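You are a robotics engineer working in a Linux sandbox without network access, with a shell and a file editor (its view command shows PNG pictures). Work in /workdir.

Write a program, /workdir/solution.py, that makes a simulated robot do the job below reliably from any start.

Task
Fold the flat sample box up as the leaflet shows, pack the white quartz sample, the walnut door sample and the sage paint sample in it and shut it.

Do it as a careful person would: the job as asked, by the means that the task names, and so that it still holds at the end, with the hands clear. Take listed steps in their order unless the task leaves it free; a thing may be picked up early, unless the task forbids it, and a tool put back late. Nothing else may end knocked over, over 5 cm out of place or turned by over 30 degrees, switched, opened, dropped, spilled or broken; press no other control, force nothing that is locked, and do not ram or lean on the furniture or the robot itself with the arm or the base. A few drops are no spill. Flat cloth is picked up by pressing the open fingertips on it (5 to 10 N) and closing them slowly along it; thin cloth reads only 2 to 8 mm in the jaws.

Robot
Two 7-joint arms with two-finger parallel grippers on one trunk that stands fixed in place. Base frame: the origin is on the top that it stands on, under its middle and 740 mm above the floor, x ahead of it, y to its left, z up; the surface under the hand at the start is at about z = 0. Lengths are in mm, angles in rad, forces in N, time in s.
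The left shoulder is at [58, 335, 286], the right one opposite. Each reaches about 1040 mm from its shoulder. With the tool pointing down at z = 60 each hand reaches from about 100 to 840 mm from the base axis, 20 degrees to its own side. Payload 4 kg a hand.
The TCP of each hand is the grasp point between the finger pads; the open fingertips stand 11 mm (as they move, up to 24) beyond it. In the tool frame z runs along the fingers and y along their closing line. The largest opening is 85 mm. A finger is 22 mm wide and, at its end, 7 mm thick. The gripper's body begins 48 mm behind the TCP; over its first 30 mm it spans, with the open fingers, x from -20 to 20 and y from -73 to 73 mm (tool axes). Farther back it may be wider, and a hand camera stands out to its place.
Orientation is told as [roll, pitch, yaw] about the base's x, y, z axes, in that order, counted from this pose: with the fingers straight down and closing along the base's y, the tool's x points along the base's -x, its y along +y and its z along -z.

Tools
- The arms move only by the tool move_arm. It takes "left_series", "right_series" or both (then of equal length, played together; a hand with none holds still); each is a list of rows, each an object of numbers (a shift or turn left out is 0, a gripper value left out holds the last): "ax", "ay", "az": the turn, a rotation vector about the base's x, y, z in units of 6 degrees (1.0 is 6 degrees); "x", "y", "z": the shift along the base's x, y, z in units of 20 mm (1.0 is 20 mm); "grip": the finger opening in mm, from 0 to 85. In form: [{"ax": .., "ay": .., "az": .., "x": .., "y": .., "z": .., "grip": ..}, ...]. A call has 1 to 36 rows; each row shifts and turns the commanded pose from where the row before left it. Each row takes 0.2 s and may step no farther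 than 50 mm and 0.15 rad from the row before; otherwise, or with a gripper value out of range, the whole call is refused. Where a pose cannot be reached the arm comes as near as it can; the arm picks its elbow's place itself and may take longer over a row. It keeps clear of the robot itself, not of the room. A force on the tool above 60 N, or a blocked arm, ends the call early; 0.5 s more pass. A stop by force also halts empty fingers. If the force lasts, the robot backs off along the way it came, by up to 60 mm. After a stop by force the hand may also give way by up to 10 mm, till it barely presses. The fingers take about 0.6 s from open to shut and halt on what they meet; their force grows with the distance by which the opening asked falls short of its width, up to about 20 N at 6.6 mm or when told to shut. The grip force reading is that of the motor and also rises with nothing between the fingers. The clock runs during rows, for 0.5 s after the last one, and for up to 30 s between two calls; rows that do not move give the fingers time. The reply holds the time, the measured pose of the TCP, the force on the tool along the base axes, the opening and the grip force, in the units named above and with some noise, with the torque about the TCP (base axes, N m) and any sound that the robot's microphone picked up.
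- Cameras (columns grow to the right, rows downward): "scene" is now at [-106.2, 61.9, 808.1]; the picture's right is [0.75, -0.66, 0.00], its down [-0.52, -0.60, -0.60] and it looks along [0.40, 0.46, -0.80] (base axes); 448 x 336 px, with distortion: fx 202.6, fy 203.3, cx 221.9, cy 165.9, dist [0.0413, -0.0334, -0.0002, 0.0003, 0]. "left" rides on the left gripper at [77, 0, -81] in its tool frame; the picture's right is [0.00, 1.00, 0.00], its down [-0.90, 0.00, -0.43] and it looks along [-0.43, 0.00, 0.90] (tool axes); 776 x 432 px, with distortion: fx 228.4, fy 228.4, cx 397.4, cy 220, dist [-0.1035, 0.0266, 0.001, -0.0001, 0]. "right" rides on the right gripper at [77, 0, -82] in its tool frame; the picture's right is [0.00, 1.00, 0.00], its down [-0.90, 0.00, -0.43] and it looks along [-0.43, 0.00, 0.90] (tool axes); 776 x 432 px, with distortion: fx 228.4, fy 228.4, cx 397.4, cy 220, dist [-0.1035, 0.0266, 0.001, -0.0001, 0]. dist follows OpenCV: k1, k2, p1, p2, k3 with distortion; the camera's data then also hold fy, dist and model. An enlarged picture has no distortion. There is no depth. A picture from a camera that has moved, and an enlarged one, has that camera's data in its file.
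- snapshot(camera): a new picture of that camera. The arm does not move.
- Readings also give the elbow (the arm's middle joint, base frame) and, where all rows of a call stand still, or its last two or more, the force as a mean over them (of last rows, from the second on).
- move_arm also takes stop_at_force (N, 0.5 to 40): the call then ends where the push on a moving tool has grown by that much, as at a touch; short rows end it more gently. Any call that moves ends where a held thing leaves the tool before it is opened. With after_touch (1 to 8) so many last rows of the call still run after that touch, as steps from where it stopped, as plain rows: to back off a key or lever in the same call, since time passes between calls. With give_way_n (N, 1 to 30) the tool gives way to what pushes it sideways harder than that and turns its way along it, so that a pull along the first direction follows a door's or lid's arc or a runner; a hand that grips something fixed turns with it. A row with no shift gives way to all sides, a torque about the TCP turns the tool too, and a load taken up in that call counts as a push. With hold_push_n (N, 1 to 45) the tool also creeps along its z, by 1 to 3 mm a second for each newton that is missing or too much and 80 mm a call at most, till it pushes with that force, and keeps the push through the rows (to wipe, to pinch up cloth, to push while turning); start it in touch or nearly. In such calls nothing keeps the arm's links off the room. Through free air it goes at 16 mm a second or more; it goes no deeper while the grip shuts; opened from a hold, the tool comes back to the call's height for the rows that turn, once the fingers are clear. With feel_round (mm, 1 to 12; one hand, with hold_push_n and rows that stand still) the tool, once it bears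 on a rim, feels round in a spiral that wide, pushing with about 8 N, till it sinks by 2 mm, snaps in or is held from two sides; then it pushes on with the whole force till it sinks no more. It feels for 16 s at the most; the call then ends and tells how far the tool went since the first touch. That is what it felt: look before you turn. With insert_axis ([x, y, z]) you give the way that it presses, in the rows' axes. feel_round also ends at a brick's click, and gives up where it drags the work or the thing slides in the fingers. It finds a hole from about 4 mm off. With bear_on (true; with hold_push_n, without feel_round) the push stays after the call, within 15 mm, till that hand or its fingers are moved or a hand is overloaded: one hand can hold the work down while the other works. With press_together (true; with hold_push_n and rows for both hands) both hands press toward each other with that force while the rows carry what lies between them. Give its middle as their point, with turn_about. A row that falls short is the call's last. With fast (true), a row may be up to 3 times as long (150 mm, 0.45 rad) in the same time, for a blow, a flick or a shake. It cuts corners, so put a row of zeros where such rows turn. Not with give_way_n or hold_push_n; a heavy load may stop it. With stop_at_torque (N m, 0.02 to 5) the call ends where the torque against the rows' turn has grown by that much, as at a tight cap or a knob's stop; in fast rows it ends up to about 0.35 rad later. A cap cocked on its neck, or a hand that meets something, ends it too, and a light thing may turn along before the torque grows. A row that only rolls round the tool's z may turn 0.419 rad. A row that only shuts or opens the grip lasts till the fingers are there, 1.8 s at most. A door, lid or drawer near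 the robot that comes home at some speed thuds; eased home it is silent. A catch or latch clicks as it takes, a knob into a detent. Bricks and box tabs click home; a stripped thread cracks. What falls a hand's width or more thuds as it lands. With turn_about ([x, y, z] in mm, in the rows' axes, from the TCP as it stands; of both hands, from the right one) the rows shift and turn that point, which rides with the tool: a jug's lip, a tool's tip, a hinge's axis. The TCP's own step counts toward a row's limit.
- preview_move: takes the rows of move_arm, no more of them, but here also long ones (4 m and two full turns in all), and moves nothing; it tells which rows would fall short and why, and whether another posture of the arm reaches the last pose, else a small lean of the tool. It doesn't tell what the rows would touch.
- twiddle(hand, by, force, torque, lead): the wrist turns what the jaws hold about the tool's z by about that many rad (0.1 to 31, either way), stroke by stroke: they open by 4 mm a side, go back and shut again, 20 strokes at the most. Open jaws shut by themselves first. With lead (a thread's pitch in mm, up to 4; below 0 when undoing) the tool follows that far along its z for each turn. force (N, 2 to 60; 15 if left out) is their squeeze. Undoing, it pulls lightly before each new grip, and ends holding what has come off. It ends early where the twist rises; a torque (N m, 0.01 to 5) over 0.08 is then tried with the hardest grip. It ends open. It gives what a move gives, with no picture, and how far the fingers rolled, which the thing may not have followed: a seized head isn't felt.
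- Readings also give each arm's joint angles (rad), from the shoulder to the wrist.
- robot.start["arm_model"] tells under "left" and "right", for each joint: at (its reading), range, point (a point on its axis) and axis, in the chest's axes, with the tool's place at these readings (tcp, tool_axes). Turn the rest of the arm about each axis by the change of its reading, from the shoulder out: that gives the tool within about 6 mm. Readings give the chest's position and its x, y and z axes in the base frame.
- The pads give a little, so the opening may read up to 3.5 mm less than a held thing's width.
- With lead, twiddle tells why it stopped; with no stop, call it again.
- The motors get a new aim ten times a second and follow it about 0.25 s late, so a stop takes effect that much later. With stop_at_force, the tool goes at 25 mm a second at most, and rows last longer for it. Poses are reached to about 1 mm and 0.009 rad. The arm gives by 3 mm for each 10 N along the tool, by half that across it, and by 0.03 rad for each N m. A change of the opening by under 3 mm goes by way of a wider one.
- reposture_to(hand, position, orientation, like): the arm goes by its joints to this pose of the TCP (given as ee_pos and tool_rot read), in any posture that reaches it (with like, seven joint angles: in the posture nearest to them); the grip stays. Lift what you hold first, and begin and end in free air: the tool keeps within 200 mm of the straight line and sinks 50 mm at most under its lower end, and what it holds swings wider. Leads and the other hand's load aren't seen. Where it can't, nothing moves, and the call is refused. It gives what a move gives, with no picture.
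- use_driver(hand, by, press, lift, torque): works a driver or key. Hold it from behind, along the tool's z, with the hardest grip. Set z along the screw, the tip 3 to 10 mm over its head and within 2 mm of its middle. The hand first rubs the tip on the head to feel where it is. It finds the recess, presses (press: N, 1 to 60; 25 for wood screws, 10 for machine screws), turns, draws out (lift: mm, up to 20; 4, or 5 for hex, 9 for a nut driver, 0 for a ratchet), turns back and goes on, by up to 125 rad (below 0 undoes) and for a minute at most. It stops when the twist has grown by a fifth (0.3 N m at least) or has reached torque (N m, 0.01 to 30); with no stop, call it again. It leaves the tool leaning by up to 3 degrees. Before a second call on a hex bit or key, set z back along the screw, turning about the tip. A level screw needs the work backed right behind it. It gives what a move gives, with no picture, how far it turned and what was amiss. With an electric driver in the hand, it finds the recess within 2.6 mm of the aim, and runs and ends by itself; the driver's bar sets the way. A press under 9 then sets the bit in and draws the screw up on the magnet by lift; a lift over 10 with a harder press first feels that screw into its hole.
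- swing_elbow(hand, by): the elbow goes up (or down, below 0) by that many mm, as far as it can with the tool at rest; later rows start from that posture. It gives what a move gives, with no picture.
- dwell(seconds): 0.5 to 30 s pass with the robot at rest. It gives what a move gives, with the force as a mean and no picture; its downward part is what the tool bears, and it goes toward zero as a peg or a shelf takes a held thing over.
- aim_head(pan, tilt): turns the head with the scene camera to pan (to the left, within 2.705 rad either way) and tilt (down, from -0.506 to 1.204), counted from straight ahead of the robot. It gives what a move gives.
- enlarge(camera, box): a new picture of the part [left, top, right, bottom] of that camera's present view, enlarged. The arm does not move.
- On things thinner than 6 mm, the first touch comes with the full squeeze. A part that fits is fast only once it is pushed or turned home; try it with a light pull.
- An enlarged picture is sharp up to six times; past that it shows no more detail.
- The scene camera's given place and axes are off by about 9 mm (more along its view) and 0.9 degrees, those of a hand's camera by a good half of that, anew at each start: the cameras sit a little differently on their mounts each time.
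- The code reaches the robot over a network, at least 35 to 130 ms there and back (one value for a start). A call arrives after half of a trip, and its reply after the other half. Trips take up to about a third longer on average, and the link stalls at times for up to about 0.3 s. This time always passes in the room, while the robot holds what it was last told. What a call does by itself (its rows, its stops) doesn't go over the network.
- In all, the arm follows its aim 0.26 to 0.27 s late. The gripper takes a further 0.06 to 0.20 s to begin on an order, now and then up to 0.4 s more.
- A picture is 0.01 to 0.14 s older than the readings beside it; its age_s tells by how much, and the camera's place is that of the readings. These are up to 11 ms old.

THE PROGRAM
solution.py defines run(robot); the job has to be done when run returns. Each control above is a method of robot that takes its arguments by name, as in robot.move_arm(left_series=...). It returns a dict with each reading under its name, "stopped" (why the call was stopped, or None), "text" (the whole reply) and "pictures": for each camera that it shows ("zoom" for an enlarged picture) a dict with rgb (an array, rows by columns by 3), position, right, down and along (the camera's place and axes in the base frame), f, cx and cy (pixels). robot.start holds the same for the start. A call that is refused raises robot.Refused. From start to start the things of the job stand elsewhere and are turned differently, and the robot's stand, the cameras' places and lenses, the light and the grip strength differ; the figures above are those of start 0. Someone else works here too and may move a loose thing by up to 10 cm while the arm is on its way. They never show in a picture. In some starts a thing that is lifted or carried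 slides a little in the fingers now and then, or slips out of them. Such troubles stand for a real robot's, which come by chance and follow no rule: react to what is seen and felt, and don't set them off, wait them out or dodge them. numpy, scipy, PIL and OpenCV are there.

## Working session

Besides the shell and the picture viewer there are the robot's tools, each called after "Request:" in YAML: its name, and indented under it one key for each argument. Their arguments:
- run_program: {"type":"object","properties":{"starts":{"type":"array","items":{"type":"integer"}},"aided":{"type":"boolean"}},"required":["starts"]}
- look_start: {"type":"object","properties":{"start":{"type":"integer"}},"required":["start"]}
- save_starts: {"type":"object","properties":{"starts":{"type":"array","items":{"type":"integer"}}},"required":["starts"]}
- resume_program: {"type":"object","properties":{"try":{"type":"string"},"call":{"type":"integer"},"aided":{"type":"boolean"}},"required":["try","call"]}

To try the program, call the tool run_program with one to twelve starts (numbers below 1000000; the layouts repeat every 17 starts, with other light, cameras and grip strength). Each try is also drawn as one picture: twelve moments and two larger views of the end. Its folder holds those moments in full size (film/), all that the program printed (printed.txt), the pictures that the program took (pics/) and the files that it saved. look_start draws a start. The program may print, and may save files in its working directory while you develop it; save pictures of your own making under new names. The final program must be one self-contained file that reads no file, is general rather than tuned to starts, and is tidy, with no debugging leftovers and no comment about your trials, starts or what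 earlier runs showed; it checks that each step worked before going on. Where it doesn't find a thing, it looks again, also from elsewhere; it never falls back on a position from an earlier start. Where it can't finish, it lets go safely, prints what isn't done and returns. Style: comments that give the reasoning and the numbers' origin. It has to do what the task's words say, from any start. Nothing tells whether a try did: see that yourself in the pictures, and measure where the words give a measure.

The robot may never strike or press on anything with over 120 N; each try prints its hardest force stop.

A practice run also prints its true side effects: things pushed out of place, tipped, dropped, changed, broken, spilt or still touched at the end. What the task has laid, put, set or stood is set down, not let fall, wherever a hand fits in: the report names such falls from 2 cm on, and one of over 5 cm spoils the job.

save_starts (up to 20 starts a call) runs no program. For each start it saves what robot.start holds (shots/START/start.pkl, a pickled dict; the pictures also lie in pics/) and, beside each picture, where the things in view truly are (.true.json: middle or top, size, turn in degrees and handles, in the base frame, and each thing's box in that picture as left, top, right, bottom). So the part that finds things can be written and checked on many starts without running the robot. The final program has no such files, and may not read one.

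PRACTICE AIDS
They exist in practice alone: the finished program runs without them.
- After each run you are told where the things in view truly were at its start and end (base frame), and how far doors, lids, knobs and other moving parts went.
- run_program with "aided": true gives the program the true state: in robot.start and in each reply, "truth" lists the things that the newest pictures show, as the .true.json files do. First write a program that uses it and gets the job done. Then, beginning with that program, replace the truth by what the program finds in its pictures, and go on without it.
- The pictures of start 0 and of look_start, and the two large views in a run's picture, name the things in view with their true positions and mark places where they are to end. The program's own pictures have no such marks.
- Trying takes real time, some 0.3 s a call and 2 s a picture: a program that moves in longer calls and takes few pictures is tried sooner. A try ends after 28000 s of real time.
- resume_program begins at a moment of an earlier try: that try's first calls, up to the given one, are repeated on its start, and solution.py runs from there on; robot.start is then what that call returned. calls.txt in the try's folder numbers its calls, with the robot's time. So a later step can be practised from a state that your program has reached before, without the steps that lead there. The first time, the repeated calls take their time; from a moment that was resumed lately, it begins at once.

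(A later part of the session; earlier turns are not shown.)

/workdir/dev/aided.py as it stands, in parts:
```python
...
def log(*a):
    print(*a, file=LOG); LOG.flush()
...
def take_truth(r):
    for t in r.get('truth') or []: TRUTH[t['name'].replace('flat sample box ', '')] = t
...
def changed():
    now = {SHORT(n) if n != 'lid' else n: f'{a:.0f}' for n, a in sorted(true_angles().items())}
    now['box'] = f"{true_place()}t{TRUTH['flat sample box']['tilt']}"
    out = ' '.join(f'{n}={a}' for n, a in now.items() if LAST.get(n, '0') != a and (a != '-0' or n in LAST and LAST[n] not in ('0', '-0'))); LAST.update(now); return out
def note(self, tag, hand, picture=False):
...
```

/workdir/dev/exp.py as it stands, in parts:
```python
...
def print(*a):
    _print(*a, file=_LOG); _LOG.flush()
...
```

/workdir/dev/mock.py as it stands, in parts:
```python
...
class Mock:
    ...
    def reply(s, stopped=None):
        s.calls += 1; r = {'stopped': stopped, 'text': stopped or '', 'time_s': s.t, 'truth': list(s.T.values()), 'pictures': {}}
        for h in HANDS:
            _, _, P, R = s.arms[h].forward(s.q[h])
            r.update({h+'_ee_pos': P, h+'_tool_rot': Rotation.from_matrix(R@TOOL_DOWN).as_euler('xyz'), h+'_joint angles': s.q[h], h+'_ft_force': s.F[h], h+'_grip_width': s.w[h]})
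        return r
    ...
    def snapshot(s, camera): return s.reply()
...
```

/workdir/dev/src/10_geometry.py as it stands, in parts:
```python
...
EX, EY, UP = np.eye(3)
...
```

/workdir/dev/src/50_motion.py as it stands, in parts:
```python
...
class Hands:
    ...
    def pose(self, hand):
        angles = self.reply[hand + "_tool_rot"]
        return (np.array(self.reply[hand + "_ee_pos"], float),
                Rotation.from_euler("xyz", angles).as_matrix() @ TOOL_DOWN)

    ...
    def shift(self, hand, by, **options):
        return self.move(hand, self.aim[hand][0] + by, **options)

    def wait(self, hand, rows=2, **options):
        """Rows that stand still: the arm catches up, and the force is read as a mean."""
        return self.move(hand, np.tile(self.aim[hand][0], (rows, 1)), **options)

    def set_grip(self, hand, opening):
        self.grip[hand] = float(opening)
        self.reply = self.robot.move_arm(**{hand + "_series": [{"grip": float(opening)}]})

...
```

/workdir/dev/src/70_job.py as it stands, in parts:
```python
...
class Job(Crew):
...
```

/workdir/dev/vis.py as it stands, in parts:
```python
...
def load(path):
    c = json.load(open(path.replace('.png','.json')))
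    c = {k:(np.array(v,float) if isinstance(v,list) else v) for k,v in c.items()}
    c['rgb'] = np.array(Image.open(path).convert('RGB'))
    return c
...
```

```bash
cd /workdir && cat dev/src/50_motion.py dev/aided.py dev/run1.py dev/truthroom.py dev/build.sh dev/log.sh
```

```text
# --------------------------------------------------------------------------- moving

class Hands:
    """Sends paths of TCP poses to the robot and keeps its newest readings."""

    def __init__(self, robot):
        self.robot, self.reply = robot, robot.start
        self.arms = {hand: Arm(robot.start, hand) for hand in HANDS}
        self.aim = {hand: self.pose(hand) for hand in HANDS}  # rows count from the last aim
        self.passed = 0  # how many of its poses the last stopped move had passed
        self.grip = {hand: min(self.width(hand), 85.0) for hand in HANDS}

    def pose(self, hand):
        angles = self.reply[hand + "_tool_rot"]
        return (np.array(self.reply[hand + "_ee_pos"], float),
                Rotation.from_euler("xyz", angles).as_matrix() @ TOOL_DOWN)

    def joints(self, hand):
        return np.array(self.reply[hand + "_joint angles"], float)

    def force(self, hand):
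        return np.array(self.reply[hand + "_ft_force"], float)

    def width(self, hand):
        return float(self.reply[hand + "_grip_width"])

    def move(self, hand, P, R=None, opening=None, step=45.0, angle=0.14, **options):
        """Goes through the poses in rows of at most `step` mm; tells why it stopped, if it did."""
        P = np.reshape(P, (-1, 3))
        R = np.broadcast_to(self.aim[hand][1] if R is None else R, (len(P), 3, 3))
        opening = np.broadcast_to(self.grip[hand] if opening is None else opening, len(P))
        keys = (np.vstack([self.aim[hand][0], P]), np.concatenate([self.aim[hand][1][None], R]))
        numbers = densify(*keys, np.arange(len(P) + 1), step, angle)[2]
        P, R, opening = densify(*keys, np.r_[self.grip[hand], opening], step, angle)
        done = 0
        while done < len(P):
            rows, (at, facing) = [], self.aim[hand]
            for k in range(done, min(done + 36, len(P))):
                values = np.r_[(P[k] - at) / 20, np.degrees(rotvec(R[k] @ facing.T)) / 6]
                rows.append(dict(zip(("x", "y", "z", "ax", "ay", "az"), values.tolist())))
                # The jaws take a step of under 3 mm by way of a wider opening, so gather those.
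                change = abs(opening[k] - self.grip[hand])
                if change >= 3.5 or (change > 0.5 and k == len(P) - 1):
                    rows[-1]["grip"] = self.grip[hand] = float(np.clip(opening[k], 0, 85))
                at, facing = P[k], R[k]
            done += len(rows)
            self.reply = self.robot.move_arm(**{hand + "_series": rows}, **options)
            self.aim[hand] = at, facing
            why = self.reply["stopped"] or ("out of reach" in self.reply["text"] and "out of reach")
            # A stop or a kept push shifts the robot's aim; in free air it is where the hand is.
            astray = (np.linalg.norm(self.force(hand)) < 3
                      and np.linalg.norm(self.pose(hand)[0] - at) > 3)
            if why or astray or "hold_push_n" in options:
                self.aim[hand] = self.pose(hand)
            if why:
                row = re.search(r"in row (\d+)", why)
                at_row = done - len(rows) + (int(row.group(1)) - 1 if row else 0)
                self.passed = int(np.ceil(numbers[min(at_row, len(P) - 1)] - 1e-6)) - 1
                self.grip[hand] = float(opening[min(at_row, len(P) - 1)])
                return why
        return None

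    def must_move(self, hand, P, R=None, opening=None, **options):
        why = self.move(hand, P, R, opening, **options)
        if why:
            raise Trouble(f"the {hand} hand was stopped: {why}")

    def work(self, hand, P, R, opening, **options):
        """Goes through poses in which card may come and go between the fingers.

        The robot stops when it does, as if it had dropped something; the path then goes on.
        """
        for _ in range(8):
            why = self.move(hand, P, R, opening, **options)
            if not why:
                return
            if "left the tool" not in why:
                break
            P, R, opening = P[self.passed:], R[self.passed:], opening[self.passed:]
        raise Trouble(f"the {hand} hand was stopped: {why}")

    def shift(self, hand, by, **options):
        return self.move(hand, self.aim[hand][0] + by, **options)

    def wait(self, hand, rows=2, **options):
        """Rows that stand still: the arm catches up, and the force is read as a mean."""
        return self.move(hand, np.tile(self.aim[hand][0], (rows, 1)), **options)

    def set_grip(self, hand, opening):
        self.grip[hand] = float(opening)
        self.reply = self.robot.move_arm(**{hand + "_series": [{"grip": float(opening)}]})

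    def reposture(self, hand, q):
        _, _, P, R = self.arms[hand].forward(q)
        angles = Rotation.from_matrix(R @ TOOL_DOWN).as_euler("xyz")
        try:
            self.reply = self.robot.reposture_to(hand=hand, position=P.tolist(),
                                                 orientation=angles.tolist(), like=q.tolist())
        except self.robot.Refused as refusal:
            raise Trouble(f"the {hand} arm refused a posture: {refusal}")
        self.aim[hand] = self.pose(hand)
        if self.reply["stopped"]:
            raise Trouble(f"the {hand} arm was stopped: {self.reply['stopped']}")

    def travel(self, hand, goal, around, rng, opening=None):
        """Takes an arm through free air to the posture `goal`; False if there is no route."""
        arm = self.arms[hand]
        widths = {self.grip[hand], self.grip[hand] if opening is None else opening}

        def room_of(q):
            return np.min([posture_room(arm, q, width, around) for width in widths], axis=0)

        start = self.joints(hand)
        route = find_route(arm, start, goal, room_of, rng)
        if route is None:
            return False
        line = np.vstack([joint_line(a, b, 0.06)[1:] for a, b in zip(route, route[1:])])
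        _, _, P, R = arm.forward(line)
        # Rows are three times as quick as reposture_to, but the elbow then goes its own way.
        drifted, kept = arm.follow(start, P, R)
        rest = joint_line(drifted[-1], goal)
        least = min(MARGIN + 4, room_of(np.array([start, goal])).min() - 3)
        if (kept.all() and np.abs(goal - drifted[-1]).max() < 0.8
                and room_of(np.vstack([drifted, rest])).min() > least):
            keys = row_indices(P, R)
            self.must_move(hand, P[keys], R[keys], opening, step=49.0, angle=0.148)
            if np.abs(self.joints(hand) - goal).max() > 0.12:
                self.reposture(hand, goal)
        else:
            if opening is not None and abs(opening - self.grip[hand]) > 1:
                self.set_grip(hand, opening)
            for a, b in zip(route, route[1:]):
                # In short pieces, so that it has no cause to pick a path of its own.
                _, _, P, _ = arm.forward(joint_line(a, b))
                pieces = int(np.linalg.norm(np.diff(P, axis=0), axis=1).sum() / 250) + 1
                for q in np.linspace(a, b, pieces + 1)[1:]:
                    self.reposture(hand, q)
        return True


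def row_indices(P, R):
    """Thins a finely cut path out to the poses that one row each can reach."""
    keys, last = [0], 0
    for k in range(1, len(P) - 1):
        turned = np.linalg.norm(rotvec(R[k + 1] @ R[last].T))
        if np.linalg.norm(P[k + 1] - P[last]) > 48 or turned > 0.145:
            keys.append(k)
            last = k
    return keys + [len(P) - 1]

# ---- dev only
import time
np.set_printoptions(suppress=True, precision=1, linewidth=200)
LOG = open('log.txt', 'w')
def log(*a):
    print(*a, file=LOG); LOG.flush()
I = lambda v: ','.join(f'{int(round(x))}' for x in v)
SHORT = lambda n: ''.join(w[0] for w in n.replace('lid flap','f l a p').split()) if ' ' in n else n
TRUTH = {}
def take_truth(r):
    for t in r.get('truth') or []: TRUTH[t['name'].replace('flat sample box ', '')] = t
def true_place():
    b = TRUTH['flat sample box']; return np.array([*b['centre'][:2], b['yaw']-90.])
def true_angles():
    return {n: t['now'] for n, t in TRUTH.items() if 'now' in t}
QUIET = set(); LAST = {}
def changed():
    now = {SHORT(n) if n != 'lid' else n: f'{a:.0f}' for n, a in sorted(true_angles().items())}
    now['box'] = f"{true_place()}t{TRUTH['flat sample box']['tilt']}"
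    out = ' '.join(f'{n}={a}' for n, a in now.items() if LAST.get(n, '0') != a and (a != '-0' or n in LAST and LAST[n] not in ('0', '-0'))); LAST.update(now); return out
def note(self, tag, hand, picture=False):
    if tag in QUIET: return
    h = self.hands
    if picture and PICS: take_truth(h.robot.snapshot(camera=OTHER[hand]))
    take_truth(h.reply); R, t = placed(self.seen.place); P, rot = h.pose(hand)
    extra = [l[:110] for l in h.reply['text'].split('\n') if 'allow a turn' not in l and not any(l.startswith(k) for k in ('time_s','left_','right_','chest','head','hardest','stops')) and 'as much as was asked' not in l]
    b = TRUTH.get('flat sample box')
    log(f"{h.reply['time_s']:5.0f} {tag} {hand[0]} tip={I(R.T@(P+tip_reach(h.width(hand))*rot[:,2]-t))} e={I(R.T@(P-h.aim[hand][0]))} F={I(R.T@h.force(hand))} w={h.width(hand):.0f} oF={I(R.T@h.force(OTHER[hand]))} {extra or ''}",
        changed())
Job.note = note
Job.trace = lambda self, *a: log('  ', *[np.round(x) if isinstance(x,(float,np.ndarray)) else x for x in a])
PICS = True
class TrueEyes:
    def __init__(s, hands):
        s.hands = hands
        if START is not None: take_truth({'truth': KNOWN[START % 17]})
        take_truth(hands.robot.start)
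        if 'sample box leaflet' not in TRUTH: take_truth(hands.robot.snapshot(camera='scene'))
        s.room, s.wall_n, s.wall_d = truth_room(TRUTH); s.update()
    def update(s):
        take_truth(s.hands.reply); s.place = true_place(); s.angles = true_angles()
        s.samples = {n: np.array([*t['centre'][:2], t['yaw']]) for n, t in TRUTH.items() if n.endswith(' sample')}
    def look(s, hand):
        r = s.hands.robot.snapshot(camera=hand); take_truth(r); s.hands.reply = r if hand+'_ee_pos' in r else s.hands.reply; s.update()
    def sample_solids(s, but=None):
        return Solids(sample_solid(v) for n, v in s.samples.items() if n != but)
Eyes = TrueEyes
QUIET = {"let go", "released"}; PICS = False
FIRST = 0; LAST_STEP = 99
def run(robot):
    job = Job(robot)
    setup(job)
    for index in range(FIRST, min(len(STEPS), LAST_STEP + 1)):
        elsewhere = False
        for attempt in range(3):
            log('==', index, *STEPS[index])
            try:
                job.do(index, elsewhere); break
            except Trouble as t:
                log('TROUBLE', t); job.note('trouble', 'left'); job.note('trouble', 'right')
                elsewhere = isinstance(t, OutOfReach)
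                if STEPS[index][0] == 'shut': break
                job.back_off(); job.seen.look('left'); job.seen.look('right')
        else:
            break
        if STEPS[index][0] == 'roll' and job.seen.angles['wall top'] < 75: break
    robot.dwell(seconds=5); take_truth(robot.snapshot(camera='right')); take_truth(robot.snapshot(camera='left')); log(changed())
def setup(job): pass
def truth_room(T):
    lf = T['sample box leaflet']; yaw = lf['yaw']
    # table yaw: 45 or 0
    A = abs(wrap(yaw-45,180)) < 22
    n = np.array([.7071,-.7071,0]) if A else EX
    c = np.array([*lf['centre'][:2],0.]); Ry = turn(UP,yaw)
    if Ry[:,1]@n < 0: Ry = turn(UP,yaw+180)
    d = 395 if A else 575
    ax = np.column_stack([n,np.cross(UP,n),UP])
    items=[solid(n*(d+500),(500,3000,3000),ax)]
    tilt=np.degrees(np.arctan2(96,265))
    for s in (-1,1):
        items.append(solid(c+Ry@[0,s*48,132],(210,0,141),Ry@turn(EX,s*tilt),3))
    return Room(Solids(items), [(-.7071,.7071,285),(.7071,.7071,940),(-.7071,-.7071,100)] if A else [(-1,0,105),(0,1,425),(0,-1,500)]), n, d
KNOWN = {3: [{'name': 'white quartz sample', 'centre': [264.0, 208.0, 10.0], 'yaw': -141.0}, {'name': 'walnut door sample', 'centre': [393.0, -60.0, 10.0], 'yaw': 54.0}, {'name': 'sage paint sample', 'centre': [452.0, 88.0, 10.0], 'yaw': -3.0}, {'name': 'sample box leaflet', 'centre': [462.0, -364.0, 133.0], 'yaw': -105.0}], 8: [{'name': 'white quartz sample', 'centre': [505.0, 603.0, 10.0], 'yaw': 46.0}, {'name': 'walnut door sample', 'centre': [703.0, 453.0, 10.0], 'yaw': 128.0}, {'name': 'sage paint sample', 'centre': [547.0, 380.0, 10.0], 'yaw': 72.0}, {'name': 'sample box leaflet', 'centre': [408.0, 44.0, 133.0], 'yaw': -141.0}], 5: [{'name': 'white quartz sample', 'centre': [369.0, 646.0, 10.0], 'yaw': -139.0},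 {'name': 'walnut door sample', 'centre': [577.0, 280.0, 10.0], 'yaw': -64.0}, {'name': 'sage paint sample', 'centre': [720.0, 407.0, 10.0], 'yaw': -128.0}, {'name': 'sample box leaflet', 'centre': [399.0, 44.0, 133.0], 'yaw': -131.0}], 9: [{'name': 'white quartz sample', 'centre': [632.0, 616.0, 10.0], 'yaw': -45.0}, {'name': 'walnut door sample', 'centre': [423.0, 663.0, 10.0], 'yaw': 16.0}, {'name': 'sage paint sample', 'centre': [600.0, 354.0, 10.0], 'yaw': -135.0}, {'name': 'sample box leaflet', 'centre': [364.0, 30.0, 133.0], 'yaw': -142.0}], 2: [{'name': 'white quartz sample', 'centre': [613.0, 469.0, 10.0], 'yaw': 138.0}, {'name': 'walnut door sample', 'centre': [466.0, 532.0, 10.0], 'yaw': -146.0}, {'name': 'sage paint sample', 'centre': [548.0, 257.0, 10.0], 'yaw': 127.0}, {'name': 'sample box leaflet', 'centre': [348.0, -45.0, 133.0], 'yaw': -130.0}], 11: [{'name': 'white quartz sample', 'centre': [338.0, 626.0, 10.0], 'yaw': 53.0}, {'name': 'walnut door sample', 'centre': [481.0, 609.0, 10.0], 'yaw': 148.0}, {'name': 'sage paint sample', 'centre': [537.0, 470.0, 10.0], 'yaw': 136.0}, {'name': 'sample box leaflet', 'centre': [423.0, 71.0, 133.0], 'yaw': -131.0}], 6: [{'name': 'white quartz sample', 'centre': [433.0, 568.0, 10.0], 'yaw': -107.0}, {'name': 'walnut door sample', 'centre': [545.0, 510.0, 10.0], 'yaw': -173.0}, {'name': 'sage paint sample', 'centre': [477.0, 319.0, 10.0], 'yaw': 21.0}, {'name': 'sample box leaflet', 'centre': [344.0, -49.0, 133.0], 'yaw': -137.0}], 14: [{'name': 'white quartz sample', 'centre': [511.0, 350.0, 10.0], 'yaw': -107.0}, {'name': 'walnut door sample', 'centre': [489.0, 573.0, 10.0], 'yaw': -133.0}, {'name': 'sage paint sample', 'centre': [655.0, 475.0, 10.0], 'yaw': 46.0}, {'name': 'sample box leaflet', 'centre': [518.0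, 77.0, 133.0], 'yaw': -133.0}], 7: [{'name': 'white quartz sample', 'centre': [459.0, 538.0, 10.0], 'yaw': 54.0}, {'name': 'walnut door sample', 'centre': [350.0, 639.0, 10.0], 'yaw': -130.0}, {'name': 'sage paint sample', 'centre': [638.0, 297.0, 10.0], 'yaw': -149.0}, {'name': 'sample box leaflet', 'centre': [358.0, -58.0, 133.0], 'yaw': -142.0}], 0: [{'name': 'white quartz sample', 'centre': [404.0, 691.0, 10.0], 'yaw': 27.0}, {'name': 'walnut door sample', 'centre': [567.0, 629.0, 10.0], 'yaw': -105.0}, {'name': 'sage paint sample', 'centre': [572.0, 338.0, 10.0], 'yaw': -166.0}, {'name': 'sample box leaflet', 'centre': [433.0, 34.0, 133.0], 'yaw': -127.0}], 10: [{'name': 'white quartz sample', 'centre': [526.0, 492.0, 10.0], 'yaw': -91.0}, {'name': 'walnut door sample', 'centre': [542.0, 698.0, 10.0], 'yaw': 23.0}, {'name': 'sage paint sample', 'centre': [618.0, 324.0, 10.0], 'yaw': 104.0}, {'name': 'sample box leaflet', 'centre': [449.0, 86.0, 133.0], 'yaw': -138.0}], 15: [{'name': 'white quartz sample', 'centre': [412.0, 641.0, 10.0], 'yaw': 42.0}, {'name': 'walnut door sample', 'centre': [487.0, 490.0, 10.0], 'yaw': -120.0}, {'name': 'sage paint sample', 'centre': [741.0, 433.0, 10.0], 'yaw': -112.0}, {'name': 'sample box leaflet', 'centre': [502.0, 163.0, 133.0], 'yaw': -131.0}], 12: [{'name': 'white quartz sample', 'centre': [450.0, 698.0, 10.0], 'yaw': 123.0}, {'name': 'walnut door sample', 'centre': [601.0, 343.0, 10.0], 'yaw': 78.0}, {'name': 'sage paint sample', 'centre': [590.0, 537.0, 10.0], 'yaw': -76.0}, {'name': 'sample box leaflet', 'centre': [374.0, -11.0, 133.0], 'yaw': -136.0}], 16: [{'name': 'white quartz sample', 'centre': [517.0, 691.0, 10.0], 'yaw': 177.0}, {'name': 'walnut door sample', 'centre': [585.0, 461.0, 10.0], 'yaw': -92.0}, {'name':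 'sage paint sample', 'centre': [583.0, 306.0, 10.0], 'yaw': -66.0}, {'name': 'sample box leaflet', 'centre': [331.0, 9.0, 133.0], 'yaw': -131.0}], 4: [{'name': 'white quartz sample', 'centre': [366.0, 665.0, 10.0], 'yaw': 52.0}, {'name': 'walnut door sample', 'centre': [523.0, 580.0, 10.0], 'yaw': 104.0}, {'name': 'sage paint sample', 'centre': [668.0, 421.0, 10.0], 'yaw': 148.0}, {'name': 'sample box leaflet', 'centre': [493.0, 70.0, 133.0], 'yaw': -131.0}], 1: [{'name': 'white quartz sample', 'centre': [94.0, 168.0, 10.0], 'yaw': -63.0}, {'name': 'walnut door sample', 'centre': [3.0, 200.0, 10.0], 'yaw': 96.0}, {'name': 'sage paint sample', 'centre': [273.0, 34.0, 10.0], 'yaw': 117.0}, {'name': 'sample box leaflet', 'centre': [359.0, -283.0, 133.0], 'yaw': -92.0}]}
START = None
#!/bin/bash
# usage: build.sh [extra dev files...]
cd /workdir; cat dev/src/*.py "$@" > solution.py; python3 -m py_compile solution.py
#!/bin/bash
# usage: log.sh [width] [run number]
n=${2:-$(ls /workdir/runs | tail -1 | cut -d_ -f1)}
for d in /workdir/runs/${n}_*/; do echo "## $d"; cut -c1-${1:-220} $d/log.txt; tail -20 $d/printed.txt; done
```

```bash
cd /workdir && cat dev/src/65_crew.py
```

```text
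# --------------------------------------------------------------------------- the two hands at work

HOLD_FORCE = 43.0  # N; card has a friction of 0.4, so the table then holds 17 N
PRESSING = dict(hold_push_n=HOLD_FORCE, bear_on=True, insert_axis=[0, 0, -1])


class Crew:
    """Brings the hands to their places at the box, and the box and the samples to theirs."""

    def __init__(self, robot):
        self.hands = Hands(robot)
        self.arms = self.hands.arms
        self.seen = Eyes(self.hands)
        self.rng = np.random.default_rng(0)
        self.holder = None  # the hand that holds the box

    # ---- getting into place

    def box_solids(self):
        return raised_solids(self.seen.angles).moved(*placed(self.seen.place))

    def obstacles(self, but=None):
        return self.seen.room.solids + self.seen.sample_solids(but)

    def around(self, hand):
        """Everything that this arm has to pass, the other arm too."""
        other = OTHER[hand]
        return (self.obstacles() + self.box_solids()
                + arm_solids(self.arms[other], self.hands.joints(other), self.hands.grip[other]))

    def in_room(self, poses):
        """Poses of the box's frame in the robot's."""
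        turned, shift = placed(self.seen.place)
        return poses[0] @ turned.T + shift, turned @ poses[1], poses[2]

    def posture_for(self, hand, poses, swivel, around):
        """A posture from which the arm, left to itself, goes through the poses; and its spheres."""
        arm = self.arms[hand]
        starts = arm.postures(poses[0][0], poses[1][0], swivel)
        P, R, opening = densify(*poses, 20.0, 0.1)
        paths, kept = arm.follow(starts, P, R)
        room = posture_room(arm, paths, opening, around, working=True).min(1)
        good = np.flatnonzero(kept.all(1) & (room > MARGIN / 2) & (arm.joint_room(starts) > MARGIN))
        if not len(good):
            return None
        best = min(good, key=lambda i: np.abs(starts[i] - self.hands.joints(hand)).max())
        return starts[best], arm.spheres(paths[best], opening)

    def let_go(self):
        """Takes the holding hand off the box."""
        if self.holder:
            hand, self.holder = self.holder, None
            self.hands.aim[hand] = self.hands.pose(hand)
            at = self.hands.aim[hand][0]
            self.hands.must_move(hand, at + np.outer([6, 55], UP))
            self.note("let go", hand)
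            self.hands.must_move(hand, at + HOVER * UP)

    def rest_postures(self, hand):
        """Postures with the elbow high and the hand hanging, turned to all sides but the back."""
        signs, roll = self.arms[hand].signs, self.hands.joints(hand)[6]
        return np.array([np.r_[np.array([a, lift, 0, bend, 0, 2.9 - bend - lift]) * signs[:6],
                               np.clip(roll, -2.6, 2.6)]
                         for a in np.radians(range(-120, 121, 15))
                         for lift, bend in ((0.0, 1.5), (-0.35, 1.75))])

    def make_way(self, hand, swept):
        """Moves an idle arm out of the spheres that the other one is going to sweep."""
        arm, now = self.arms[hand], self.hands.joints(hand)
        rests = np.vstack([now, self.rest_postures(hand)])
        swept = swept.reshape(1, -1, 3)
        gaps = gap_between(arm.spheres(rests, self.hands.grip[hand]), RADII, swept,
                           np.tile(RADII, swept.shape[1] // len(RADII)))[:, 0]
        if gaps[0] > 2 * ARM_GAP:
            return
        room = posture_room(arm, rests, self.hands.grip[hand], self.around(hand))
        cost = np.abs(rests - now).max(1) - np.minimum(gaps, 200) / 200 - np.minimum(room, 60) / 60
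        for i in np.argsort(cost):
            if i and gaps[i] > 3 * ARM_GAP and room[i] > 2 * MARGIN:
                if self.hands.travel(hand, rests[i], self.around(hand), self.rng):
                    return
        raise Trouble(f"the {hand} arm finds no place to wait in")

    def keep_off(self, hand, points):
        """Moves an idle arm away if the box is going to pass through these points near it."""
        balls = self.arms[hand].spheres(self.hands.joints(hand), self.hands.grip[hand])
        points = points.reshape(1, -1, 3)
        if gap_between(balls[None], RADII, points, np.zeros(points.shape[1]))[0, 0] < 2 * MARGIN:
            self.make_way(hand, np.concatenate([balls[None]] * 2))

    def go_to(self, hand, posture, opening):
        """Travels there; if the other arm is idle and bars the way, it steps aside first."""
        other, arm = OTHER[hand], self.arms[hand]
        if self.holder != other:
            self.make_way(other, arm.spheres(posture, opening))
        if self.hands.travel(hand, posture, self.around(hand), self.rng, opening):
            return
        if self.holder != other:
            self.make_way(other, arm.spheres(joint_line(self.hands.joints(hand), posture), opening))
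            if self.hands.travel(hand, posture, self.around(hand), self.rng, opening):
                return
        raise Trouble(f"the {hand} arm finds no route")

    def join(self, ways, rated, least=-np.inf):
        """Brings the free hand to the start of one of its rated ways, while the holding hand
        stays where it is; tells which way, or None."""
        hand, place = OTHER[self.holder], self.seen.place
        holding = self.arms[self.holder].spheres(self.hands.joints(self.holder),
                                                 self.hands.grip[self.holder])[None]
        numbers, swivels, scores, balls = rated
        if not len(numbers):
            return None
        gaps = gap_between(balls.reshape(len(balls), -1, 3), np.tile(RADII, balls.shape[1]),
                           holding, RADII)[:, 0]
        order = np.argsort(-scores - np.minimum(gaps, 40) / 2)
        for i in order[((gaps > ARM_GAP / 2) & (scores > least))[order]][:10]:
            found = self.posture_for(hand, ways.path(numbers[i], place), swivels[i], self.obstacles())
            if (found and gap_between(found[1], RADII, holding, RADII).min() > ARM_GAP / 2
                    and self.hands.travel(hand, found[0], self.around(hand), self.rng,
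                                          ways.opening[numbers[i], 0])):
                return numbers[i]
        return None

    def hold_suits(self, step):
        """Whether the holding hand can stay where it is for this step."""
        if not self.holder or step.hold is None or self.hands.force(self.holder)[2] < 30:
            return False
        R, t = placed(self.seen.place)
        P, rot = self.hands.pose(self.holder)
        spots = step.hold.P[:, -1] + TIP * step.hold.R[:, -1, :, 2]
        balls = (self.arms[self.holder].spheres(self.hands.joints(self.holder), 0) - t) @ R
        return (np.linalg.norm(spots - R.T @ (P + TIP * rot[:, 2] - t), axis=1).min() < 20
                and (step.hold.beside.distance(balls) - RADII)[FINGER_SPHERES:].min() > 6)

    def take_places(self, step):
        """Puts one hand on the box and the other at the start of its stroke; returns that hand
        and the choice of its way."""
        room, place = self.obstacles(), self.seen.place
        pairs = step.pairs(self.arms, place, room)
        if self.hold_suits(step) and pairs:
            hand = OTHER[self.holder]
            best = max(step.rate_work(self.arms, h, place, room, MARGIN)[2].max(initial=-1e3)
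                       for h in HANDS)
            way = self.join(step.work, step.rate_work(self.arms, hand, place, room, MARGIN), best - 14)
            if way is not None:
                self.seen.look(hand)
                return hand, step.work.choices[way]
        self.let_go()
        postures = {}

        def posture(hand, ways, way, swivel):
            key = hand, id(ways), way, swivel
            if key not in postures and len(postures) < 40:
                postures[key] = self.posture_for(hand, ways.path(way, place), swivel, room)
            return postures.get(key)

        for _, hand, way, swivel, hold, hold_swivel in pairs:
            work = posture(hand, step.work, way, swivel)
            if not work:
                continue
            if hold is None:
                self.make_way(OTHER[hand], work[1])
                self.keep_off(OTHER[hand], on_places(step.points, place))
                break
            press = posture(OTHER[hand], step.hold, hold, hold_swivel)
            if press and gap_between(work[1], RADII, press[1], RADII).min() > ARM_GAP / 2:
                self.go_to(OTHER[hand], press[0], 0)
                self.seen.look(OTHER[hand])
                self.press(OTHER[hand], step.hold, hold)
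                break
        else:
            raise OutOfReach("the arms cannot get at it")
        self.go_to(hand, work[0], step.work.opening[way, 0])
        self.seen.look(hand)
        return hand, step.work.choices[way]

    def press(self, hand, ways, way):
        P, R, _ = ways.path(way, self.seen.place)
        self.hands.must_move(hand, [P[0], P[1] + 10 * UP], R[0], step=30.0)
        self.hands.must_move(hand, P[1] + UP, step=5.0)
        self.holder = hand
        self.hands.wait(hand, 8, **PRESSING)
        if self.hands.force(hand)[2] < HOLD_FORCE / 2:
            raise Trouble("the holding hand does not bear on the box")

    # ---- sliding the box

    def shift_box(self, steps, elsewhere):
        """Slides the box to where the first of these steps, and more if possible, can be done."""
        self.let_go()
        slides = Slides(self.seen.room, self.seen.angles, self.seen.place)
        best = slides.best_for(steps, self.arms, elsewhere)
        if best == slides.start:
            return
        if best is None:
            raise Trouble("there is no place on the table where the arms can get at it")
        path = slides.path(best)
        self.trace("slide", path[0], path[-1], len(path))
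        self.clear(on_places(slides.points, path), path[-1])
        for _ in range(6):
            path = path[self.slide(path, slides.points):]
            if len(path) == 1:
                return
        raise Trouble("the box could not be slid all the way")

    def slide(self, path, points):
        """Takes the box by a standing wall along as much of the path as one grip allows; tells
        how many places it passed."""
        angles, room = self.seen.angles, self.obstacles()
        walls = [side + " side" for side in SIDES if angles.get(side + " side", 0) > 70]
        walls += ["front wall"] * (angles.get("wall top", 0) > 75)
        turned, shift = placed(path)
        found = []
        for wall, hand in itertools.product(walls, HANDS):
            ways = jaw_ways(wall, grip_lines(wall, angles), (0, -45, 45),
                            raised_solids(angles, without=ROLL if wall in ROLL else [wall]))
            arm = self.arms[hand]
            numbers, swivels, scores, _ = (a[:24] for a in ways.rate(
                arm, path[0], room, self.box_solids(), MARGIN))
            if not len(numbers):
                continue
            starts = np.vstack([arm.postures(*(a[0] for a in ways.path(n, path[0])[:2]), swivel)
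                                for n, swivel in zip(numbers, swivels)])
            numbers, scores = np.repeat(numbers, 2), np.repeat(scores, 2)
            P = np.einsum("kij,nj->nki", turned, ways.P[numbers, -1]) + shift
            R = turned @ ways.R[numbers, -1][:, None]
            down = P[:, :1] + np.array([54.0, 36.0, 18.0])[:, None] * UP
            q, kept = arm.follow(starts, np.concatenate([down, P], 1),
                                 np.concatenate([R[:, :1]] * 3 + [R], 1))
            free = posture_room(arm, q, 48.0, room, working=True)
            passed = np.cumprod(kept & (free > MARGIN), 1).sum(1) - 4
            for i in np.flatnonzero((passed > 0) & (arm.joint_room(starts) > MARGIN)):
                worth = (6 * passed[i] + 40 * (passed[i] == len(path) - 1) + scores[i] / 2
                         - 4 * np.abs(starts[i] - self.hands.joints(hand)).max())
                found.append((worth, hand, ways, numbers[i], starts[i], q[i, :passed[i] + 4]))
        if not found:
            raise Trouble("no hand can take the box by a wall")
        _, hand, ways, way, posture, q = max(found, key=lambda grip: grip[0])
        path = path[:len(q) - 3]
        self.make_way(OTHER[hand], self.arms[hand].spheres(q[::2], 48.0))
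        self.keep_off(OTHER[hand], on_places(points, path[::3]))
        self.go_to(hand, posture, ways.opening[way, 0])
        self.seen.look(hand)
        P, R, opening = ways.path(way, self.seen.place)
        self.hands.must_move(hand, P[:2], R[:2], opening[:2], step=20.0)
        self.hands.must_move(hand, P[2], R[2], 0)
        self.hands.wait(hand, 3)
        self.note("gripped", hand)
        if self.hands.width(hand) < 0.8:
            raise Trouble("the jaws missed the wall")
        turned, shift = placed(path)
        P, R = turned @ ways.P[way, -1] + shift, turned @ ways.R[way, -1]
        self.hands.must_move(hand, P, R, 0)
        self.note("slid", hand)
        self.seen.place = path[-1]
        self.hands.set_grip(hand, 40)
        self.hands.must_move(hand, P[-1] + (HOVER - 20) * UP, step=25.0)
        self.seen.look(hand)
        return len(path) - 1

    # ---- carrying samples

    def loose(self):
        return [name for name in BERTHS if name not in self.packed]

    def clear(self, points, place):
        """Carries aside the samples that lie near these points, which the box is going to pass."""
        points = points.reshape(-1, 3)
        for name in self.loose():
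            body = Solids([sample_solid(self.seen.samples[name])])
            if body.distance(points * [1, 1, 0]).min() < 25:
                self.put_aside(name, points, place)

    def put_aside(self, name, points, place):
        """Puts a sample down on a free spot as far as can be from the box's coming place."""
        room = self.seen.room
        spots = np.stack(np.meshgrid(*[np.arange(-900.0, 901, 30)] * 2, [0.0]), -1).reshape(-1, 3)
        spots = spots[(room.on_table(spots) > 70) & (room.solids.distance(spots + 10 * UP) > 100)
                      & (self.seen.sample_solids(name).distance(spots) > 85)]
        points = np.vstack([points, on_places(box_points(self.seen.angles), self.seen.place)])
        apart = spatial.cKDTree(points[:, :2]).query(spots[:, :2])[0]
        worth = np.minimum(apart, 160) + np.minimum(np.linalg.norm(spots[:, :2] - place[:2], axis=1), 520) / 2
        here = self.seen.samples[name]
        worth -= np.linalg.norm(spots[:, :2] - here[:2], axis=1) / 8
        for hand in self.takers(name):
            span = np.linalg.norm((spots - self.arms[hand].shoulder)[:, :2], axis=1)
            usable = np.flatnonzero((apart > 75) & (span > 290) & (span < 680))
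            for i in usable[np.argsort(-worth[usable])][:12]:
                for yaw in (here[2], here[2] + 90):
                    if self.carry(name, hand, np.array([*spots[i, :2], yaw]), 0.0, GRASP_LEANS, 70.0):
                        return
        raise Trouble(f"there is no place to put the {name} aside")

    def take_ways(self, name, leans=GRASP_LEANS):
        beside = self.seen.sample_solids(name) + self.box_solids()
        return grasp_ways(self.seen.samples[name], 0.0, 72.0, beside, leans)

    def takers(self, name):
        """The hands that can take a sample up, the better one first."""
        ways = self.take_ways(name)
        scores = {hand: ways.rate(self.arms[hand], np.zeros(3), self.seen.room.solids,
                                  self.box_solids(), MARGIN)[2].max(initial=-1e3) for hand in HANDS}
        return sorted((hand for hand in HANDS if scores[hand] > -1e3), key=scores.get, reverse=True)

    def carry_line(self, name, goal, floor, via):
        """Places and heights of a sample on its way: low, but over whatever lies between."""
        start = self.seen.samples[name]
        corners = np.array([start[:2], via, goal[:2]])
        gone = np.r_[0, np.cumsum(np.linalg.norm(np.diff(corners, axis=0), axis=1) + 1)]
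        t = np.linspace(0, 1, int(np.hypot(gone[-1], 2 * (goal - start)[2]) / 15) + 3)
        line = np.column_stack([*(np.interp(t, gone / gone[-1], c) for c in corners.T),
                                start[2] + t * (goal - start)[2]])
        body = on_places(np.array(list(itertools.product((-52, -26, 0, 26, 52), (-36, 0, 36), [0]))), line)
        around = self.obstacles(name) + self.box_solids()
        levels = np.array([16.0, 34.0, 67.0])
        free = np.array([np.minimum(around.distance(body + z * UP),
                                    around.distance(body + (z + 25) * UP)).min(1) > 11 for z in levels])
        if not free[-1].all():
            return None
        heights = ndimage.maximum_filter1d(levels[free.argmax(0)], 5, mode="nearest")
        return np.vstack([line[0], line, line[-1]]), np.r_[0, heights, floor]

    def carry(self, name, hand, goal, floor, leans, release):
        """Takes a sample to `goal` on a floor of that height; False if this hand cannot."""
        arm, around = self.arms[hand], self.seen.room.solids

        def poses(line, heights, lean, flip):
            P, R = grasp_pose(lean, flip)
            turned, shift = placed(line)
            return turned @ P + shift + heights[:, None] * UP, turned @ R

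        ways = self.take_ways(name, leans)
        numbers, swivels, _, _ = ways.rate(arm, np.zeros(3), around, self.box_solids(), MARGIN)
        start = self.seen.samples[name]
        least = start[2] + wrap(goal[2] - start[2], 180)
        ends = (least, least - 180 * np.sign(least - start[2]))
        ring = np.vstack([(turn(UP, np.arange(0, 360, 30.0)) @ EX)[:, :2] * r for r in (170, 260)])
        vias = np.vstack([(start + goal)[:2] / 2, goal[:2] + ring, start[:2] + ring])
        vias = vias[np.argsort(np.linalg.norm(vias - start[:2], axis=1)
                               + np.linalg.norm(vias - goal[:2], axis=1))]
        box, tries = self.box_solids(), 0
        for via, yaw in itertools.product(vias, ends):
            route, found = self.carry_line(name, np.array([*goal[:2], yaw]), floor, via), None
            for way, swivel in list(zip(numbers, swivels))[:8] if route else ():
                P, R = poses(*route, *ways.choices[way])
                keys = (np.vstack([ways.P[way, 0], P, P[-1] + HOVER * UP]),
                        np.concatenate([R[:1], R, R[-1:]]), np.full(len(P) + 2, 56.0))
                balls = hand_spheres(*keys)
                if (arm.elbow(*keys[:2], swivel)[2].min() > MARGIN
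                        and (box.distance(balls) - HAND_RADII)[:, FINGER_SPHERES:].min() > 1
                        and (around.distance(balls) - HAND_RADII).min() > MARGIN):
                    found, tries = self.posture_for(hand, keys, swivel, around), tries + 1
                    if found:
                        break
            if found or tries > 30:
                break
        if not found:
            return False
        self.let_go()
        self.make_way(OTHER[hand], found[1][::2])
        self.go_to(hand, found[0], 72.0)
        self.seen.look(hand)
        hands = self.hands
        if np.linalg.norm(self.seen.samples[name][:2] - start[:2]) > 25:
            raise Trouble(f"the {name} has been moved")
        self.seen.samples[name][2] = start[2] + wrap(self.seen.samples[name][2] - start[2], 180)
        P, R = poses(*self.carry_line(name, np.array([*goal[:2], yaw]), floor, via) or route,
                     *ways.choices[way])
        hands.must_move(hand, [P[0] + 45 * UP, P[0]], R[0], 72, step=18.0)
        hands.set_grip(hand, 0)
        self.note("grasped", hand)
        if abs(hands.width(hand) - 2 * SAMPLE_HALF[1] + 1.5) > 4:
            raise Trouble(f"the jaws did not shut on the {name}")
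        hands.must_move(hand, np.vstack([P[1:-1], P[-1] + 7 * UP]), R[1:], step=18.0)
        self.note("carried", hand)
        hands.move(hand, P[-1] - 4 * UP, step=4.0, stop_at_force=4.0)
        self.note("down", hand)
        hands.set_grip(hand, release)
        self.seen.samples[name] = np.array([*goal[:2], yaw])
        hands.must_move(hand, P[-1] + HOVER * UP, step=25.0)
        self.seen.look(hand)
        return True
```

```bash
cd /workdir && tail -32 runs/038_start9/log.txt | cut -c1-260; tail -40 runs/038_start9/calls.txt | cut -c1-200; python3 - <<'E'
import json,glob
for f in sorted(glob.glob('/workdir/shots/9/pics/*scene*.true.json'))[:1]:
    print(json.dumps(json.load(open(f)))[:6000])
E
```

```text
  370 lift l tip=217,-39,8 e=15,1,4 F=19,-1,2 w=0 oF=-9,-4,44  iw=4 wt=4 box=[323. 351.  28.]t0
  371 lift l tip=215,-39,18 e=15,1,5 F=20,0,4 w=0 oF=-8,-4,44  iw=10 wt=9
  373 lift l tip=211,-39,28 e=17,1,7 F=20,0,6 w=0 oF=-8,-2,44  iw=15 wt=14
  374 lift l tip=205,-39,37 e=16,1,9 F=20,-1,12 w=0 oF=-9,-3,44  iw=28 wt=13
  384 deepest l tip=137,-40,13 e=3,0,2 F=4,2,2 w=0 oF=-8,-3,44  iw=153 lfe=80 ls=91 rfe=80 rs=91 wt=10
  389 creased l tip=135,-40,5 e=0,0,0 F=-7,4,35 w=0 oF=-9,-2,44  iw=155 lfe=83 rfe=83 wt=25 box=[323. 352.  28.]t0
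  391 done l tip=162,-43,93 e=0,0,0 F=1,1,0 w=0 oF=-8,-2,44  fw=0 iw=90 lfe=79 rfe=79 wt=11
== 9 raise front wall
   score 70.0
   way left (0, 0, -1)
  402 pinched l tip=152,0,24 e=0,0,-1 F=0,0,0 w=3 oF=-8,-2,43  bw=1 iw=87 lid=-1 wt=10 box=[324. 352.  28.]t0
  408 raised l tip=128,0,68 e=0,0,-1 F=1,2,-4 w=3 oF=-6,-1,42  fw=52 iw=41 lfe=83 ls=85 rfe=84 rs=85 wt=8 box=[324. 352.  27.]t0
  410 done l tip=129,2,101 e=0,0,0 F=1,0,0 w=70 oF=-6,-2,43  fw=25 iw=67 lfe=78 rfe=79 wt=10
== 10 roll front wall
   score 40.0
   way left (0, -24, 1)
  430 squeezed l tip=89,-1,40 e=-4,-1,14 F=-8,2,35 w=21 oF=-4,-1,42  fw=89 iw=115 lfe=90 rfe=90 wt=31 box=[324. 352.  28.]t0
  454 on top r tip=92,-40,63 e=0,0,0 F=-1,-1,2 w=0 oF=1,0,0  bw=0 fw=90 iw=120 ls=88 rs=88 wt=60 box=[324. 353.  27.]t0
  456 press 0 r tip=93,-40,63 e=1,0,3 F=0,-2,6 w=0 oF=-2,1,1  iw=122 wt=48 box=[325. 355.  26.]t0
  458 press 1 r tip=93,-40,63 e=1,0,5 F=-1,-1,8 w=0 oF=-1,-1,0  
  459 press 2 r tip=93,-40,63 e=1,0,8 F=0,-1,9 w=0 oF=-1,0,0  iw=121 wt=49
  460 press 3 r tip=94,-40,63 e=1,0,10 F=-2,-2,11 w=0 oF=-1,0,1  bw=-1
  461 press 4 r tip=94,-40,63 e=2,0,13 F=-4,-3,14 w=0 oF=0,1,-1  iw=120 wt=50 box=[325. 355.  27.]t1
  462 press 5 r tip=94,-40,63 e=2,0,15 F=-3,-3,17 w=0 oF=0,1,0  
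  463 press 6 r tip=94,-40,63 e=2,0,18 F=-4,-4,18 w=0 oF=1,1,0  
  464 press 7 r tip=95,-40,63 e=3,0,20 F=-5,-6,22 w=0 oF=2,1,1  bw=-2 iw=119 wt=51
  465 press 8 r tip=95,-39,63 e=3,0,22 F=-5,-4,24 w=0 oF=2,0,0  iw=118 wt=53
  466 press 9 r tip=95,-39,63 e=3,0,25 F=-6,-7,27 w=0 oF=3,1,1  iw=117 wt=54
  467 squeezed again r tip=94,-39,62 e=2,1,24 F=-9,-7,27 w=0 oF=5,2,1  iw=121 wt=59
  470 held r tip=95,-39,62 e=2,1,24 F=-8,-7,28 w=0 oF=5,3,-1  bw=-1 iw=120 wt=60
  474 done l tip=87,0,91 e=0,0,0 F=0,0,0 w=30 oF=0,0,0  bw=-0 fw=51 iw=86 lbe=81 lfe=86 rfe=86 wt=31 box=[331. 355.  27.]t0

211 409.6 s snapshot
212 418.9 s move_arm
213 419.7 s move_arm
214 420.9 s reposture_to
215 421.0 s snapshot
216 422.9 s move_arm
217 429.1 s move_arm
218 430.0 s move_arm
219 431.4 s move_arm
220 433.1 s move_arm
221 435.3 s reposture_to
222 438.0 s reposture_to
223 440.7 s reposture_to
224 443.3 s reposture_to
225 446.0 s reposture_to
226 448.6 s reposture_to
227 450.5 s reposture_to
228 450.7 s snapshot
229 451.9 s move_arm
230 454.0 s move_arm
231 455.4 s move_arm
232 456.5 s move_arm
233 457.6 s move_arm
234 458.6 s move_arm
235 459.7 s move_arm
236 460.7 s move_arm
237 461.8 s move_arm
238 462.9 s move_arm
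239 463.9 s move_arm
240 465.0 s move_arm
241 466.1 s move_arm
242 467.1 s move_arm
243 469.8 s move_arm
244 471.4 s move_arm
245 472.7 s move_arm
246 474.5 s move_arm
247 474.6 s snapshot
248 480.2 s dwell
249 480.4 s snapshot
250 480.5 s snapshot
{"time_s": 0.0, "things": [{"name": "flat sample box", "centre": [312.0, 362.0, 2.0], "size": [183.0, 193.0, 3.0], "yaw": 108.0, "tilt": 0, "foot_top_z": [0.0, 3.0], "box": [234, 145, 286, 194]}, {"name": "white quartz sample", "centre": [632.0, 616.0, 10.0], "size": [100.0, 48.0, 20.0], "yaw": -45.0, "tilt": 0, "foot_top_z": [0.0, 20.0], "box": [262, 102, 281, 112]}, {"name": "flat sample box inside", "top": [310.0, 361.0, 3.0], "size": [156.0, 156.0], "yaw": 108.0}, {"name": "walnut door sample", "centre": [423.0, 663.0, 10.0], "size": [100.0, 48.0, 20.0], "yaw": 16.0, "tilt": 0, "foot_top_z": [0.0, 20.0]}, {"name": "sage paint sample", "centre": [600.0, 354.0, 10.0], "size": [100.0, 48.0, 20.0], "yaw": -135.0, "tilt": 0, "foot_top_z": [0.0, 20.0], "box": [298, 130, 310, 149]}, {"name": "sample box leaflet", "centre": [364.0, 30.0, 133.0], "size": [420.0, 193.0, 265.0], "yaw": -142.0, "tilt": 0, "foot_top_z": [0.0, 265.0], "box": [296, 139, 399, 287]}, {"name": "flat sample box right front ear", "centre": [392.0, 511.0, 2.0], "handles": [[415.0, 514.0, 2.0]], "moves": "turns", "axis": [0.31, -0.95, 0.0], "pivot": [364.0, 502.0, 2.0], "now": -0.0, "shut_open": [90.0, 0.0], "box": [243, 135, 257, 145]}, {"name": "flat sample box wall top", "centre": [456.0, 408.0, 2.0], "moves": "turns", "axis": [0.31, -0.95, 0.0], "pivot": [452.0, 407.0, 2.0], "now": -0.0, "shut_open": [90.0, 0.0], "box": [258, 138, 291, 156]}, {"name": "flat sample box front wall", "centre": [428.0, 399.0, 2.0], "moves": "turns", "axis": [0.31, -0.95, 0.0],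 "pivot": [404.0, 391.0, 2.0], "now": -0.0, "shut_open": [90.0, 0.0], "box": [252, 139, 291, 164]}, {"name": "flat sample box inner wall", "centre": [483.0, 417.0, 2.0], "handles": [[499.0, 423.0, 2.0]], "moves": "turns", "axis": [0.31, -0.95, 0.0], "pivot": [459.0, 409.0, 2.0], "now": 0.0, "shut_open": [90.0, 0.0], "box": [259, 133, 295, 155]}, {"name": "flat sample box right side", "centre": [276.0, 473.0, 2.0], "moves": "turns", "axis": [0.95, 0.31, 0.0], "pivot": [284.0, 448.0, 2.0], "now": 0.0, "shut_open": [90.0, 0.0], "box": [229, 142, 251, 167]}, {"name": "flat sample box left front ear", "centre": [465.0, 288.0, 2.0], "handles": [[483.0, 305.0, 2.0]], "moves": "turns", "axis": [0.31, -0.95, 0.0], "pivot": [437.0, 279.0, 2.0], "now": -0.0, "shut_open": [90.0, 0.0], "box": [287, 156, 299, 169]}, {"name": "flat sample box left side", "centre": [348.0, 250.0, 2.0], "moves": "turns", "axis": [-0.95, -0.31, 0.0], "pivot": [340.0, 275.0, 2.0], "now": 0.0, "shut_open": [90.0, 0.0], "box": [266, 164, 296, 201]}, {"name": "flat sample box left back ear", "centre": [233.0, 213.0, 2.0], "handles": [[209.0, 215.0, 2.0]], "moves": "turns", "axis": [-0.31, 0.95, 0.0], "pivot": [260.0, 221.0, 2.0], "now": 0.0, "shut_open": [90.0, 0.0], "box": [260, 195, 276, 210]}, {"name": "flat sample box right back ear", "centre": [160.0, 435.0, 2.0], "handles": [[140.0, 424.0, 2.0]], "moves": "turns", "axis": [-0.31, 0.95, 0.0], "pivot": [187.0, 445.0, 2.0], "now": 0.0, "shut_open": [90.0, 0.0]}, {"name": "flat sample box back wall", "centre": [196.0, 324.0, 2.0], "moves": "turns", "axis": [-0.31, 0.95, 0.0], "pivot": [220.0, 332.0, 2.0], "now": -0.0, "shut_open": [90.0, 0.0], "box": [232, 176, 266, 204]}]}
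```

```bash
cd /workdir && pkill -f mock.py; cat > dev/x1.py <<'E'
START = 9
def run(robot):
    job = Job(robot); h = job.hands
    job.note('begin', 'right'); job.note('begin', 'left')
    for F in (25, 35, 45):
        h.wait('right', 10, hold_push_n=F, insert_axis=[0,0,-1], bear_on=True)
        job.note(f'push {F}', 'right')
        if 'click' in h.reply['text']: break
    for k in range(4):
        h.wait('right', 10, hold_push_n=45, insert_axis=[0,0,-1], bear_on=True)
        job.note(f'hold', 'right')
    for k in range(4):
        h.shift('left', -2*UP); job.note('cage down', 'left')
    for k in range(3):
        h.shift('right', -3*UP); job.note('more', 'right')
    h.aim['right'] = h.pose('right'); h.shift('right', 40*UP); job.note('off', 'right')
    h.set_grip('left', 30); job.note('open', 'left')
    h.shift('left', 60*UP); job.note('up', 'left')
    take_truth(robot.snapshot(camera='right')); take_truth(robot.snapshot(camera='left')); log(changed())
E
dev/build.sh dev/truthroom.py dev/aided.py dev/x1.py
```

```text
(no output)
```

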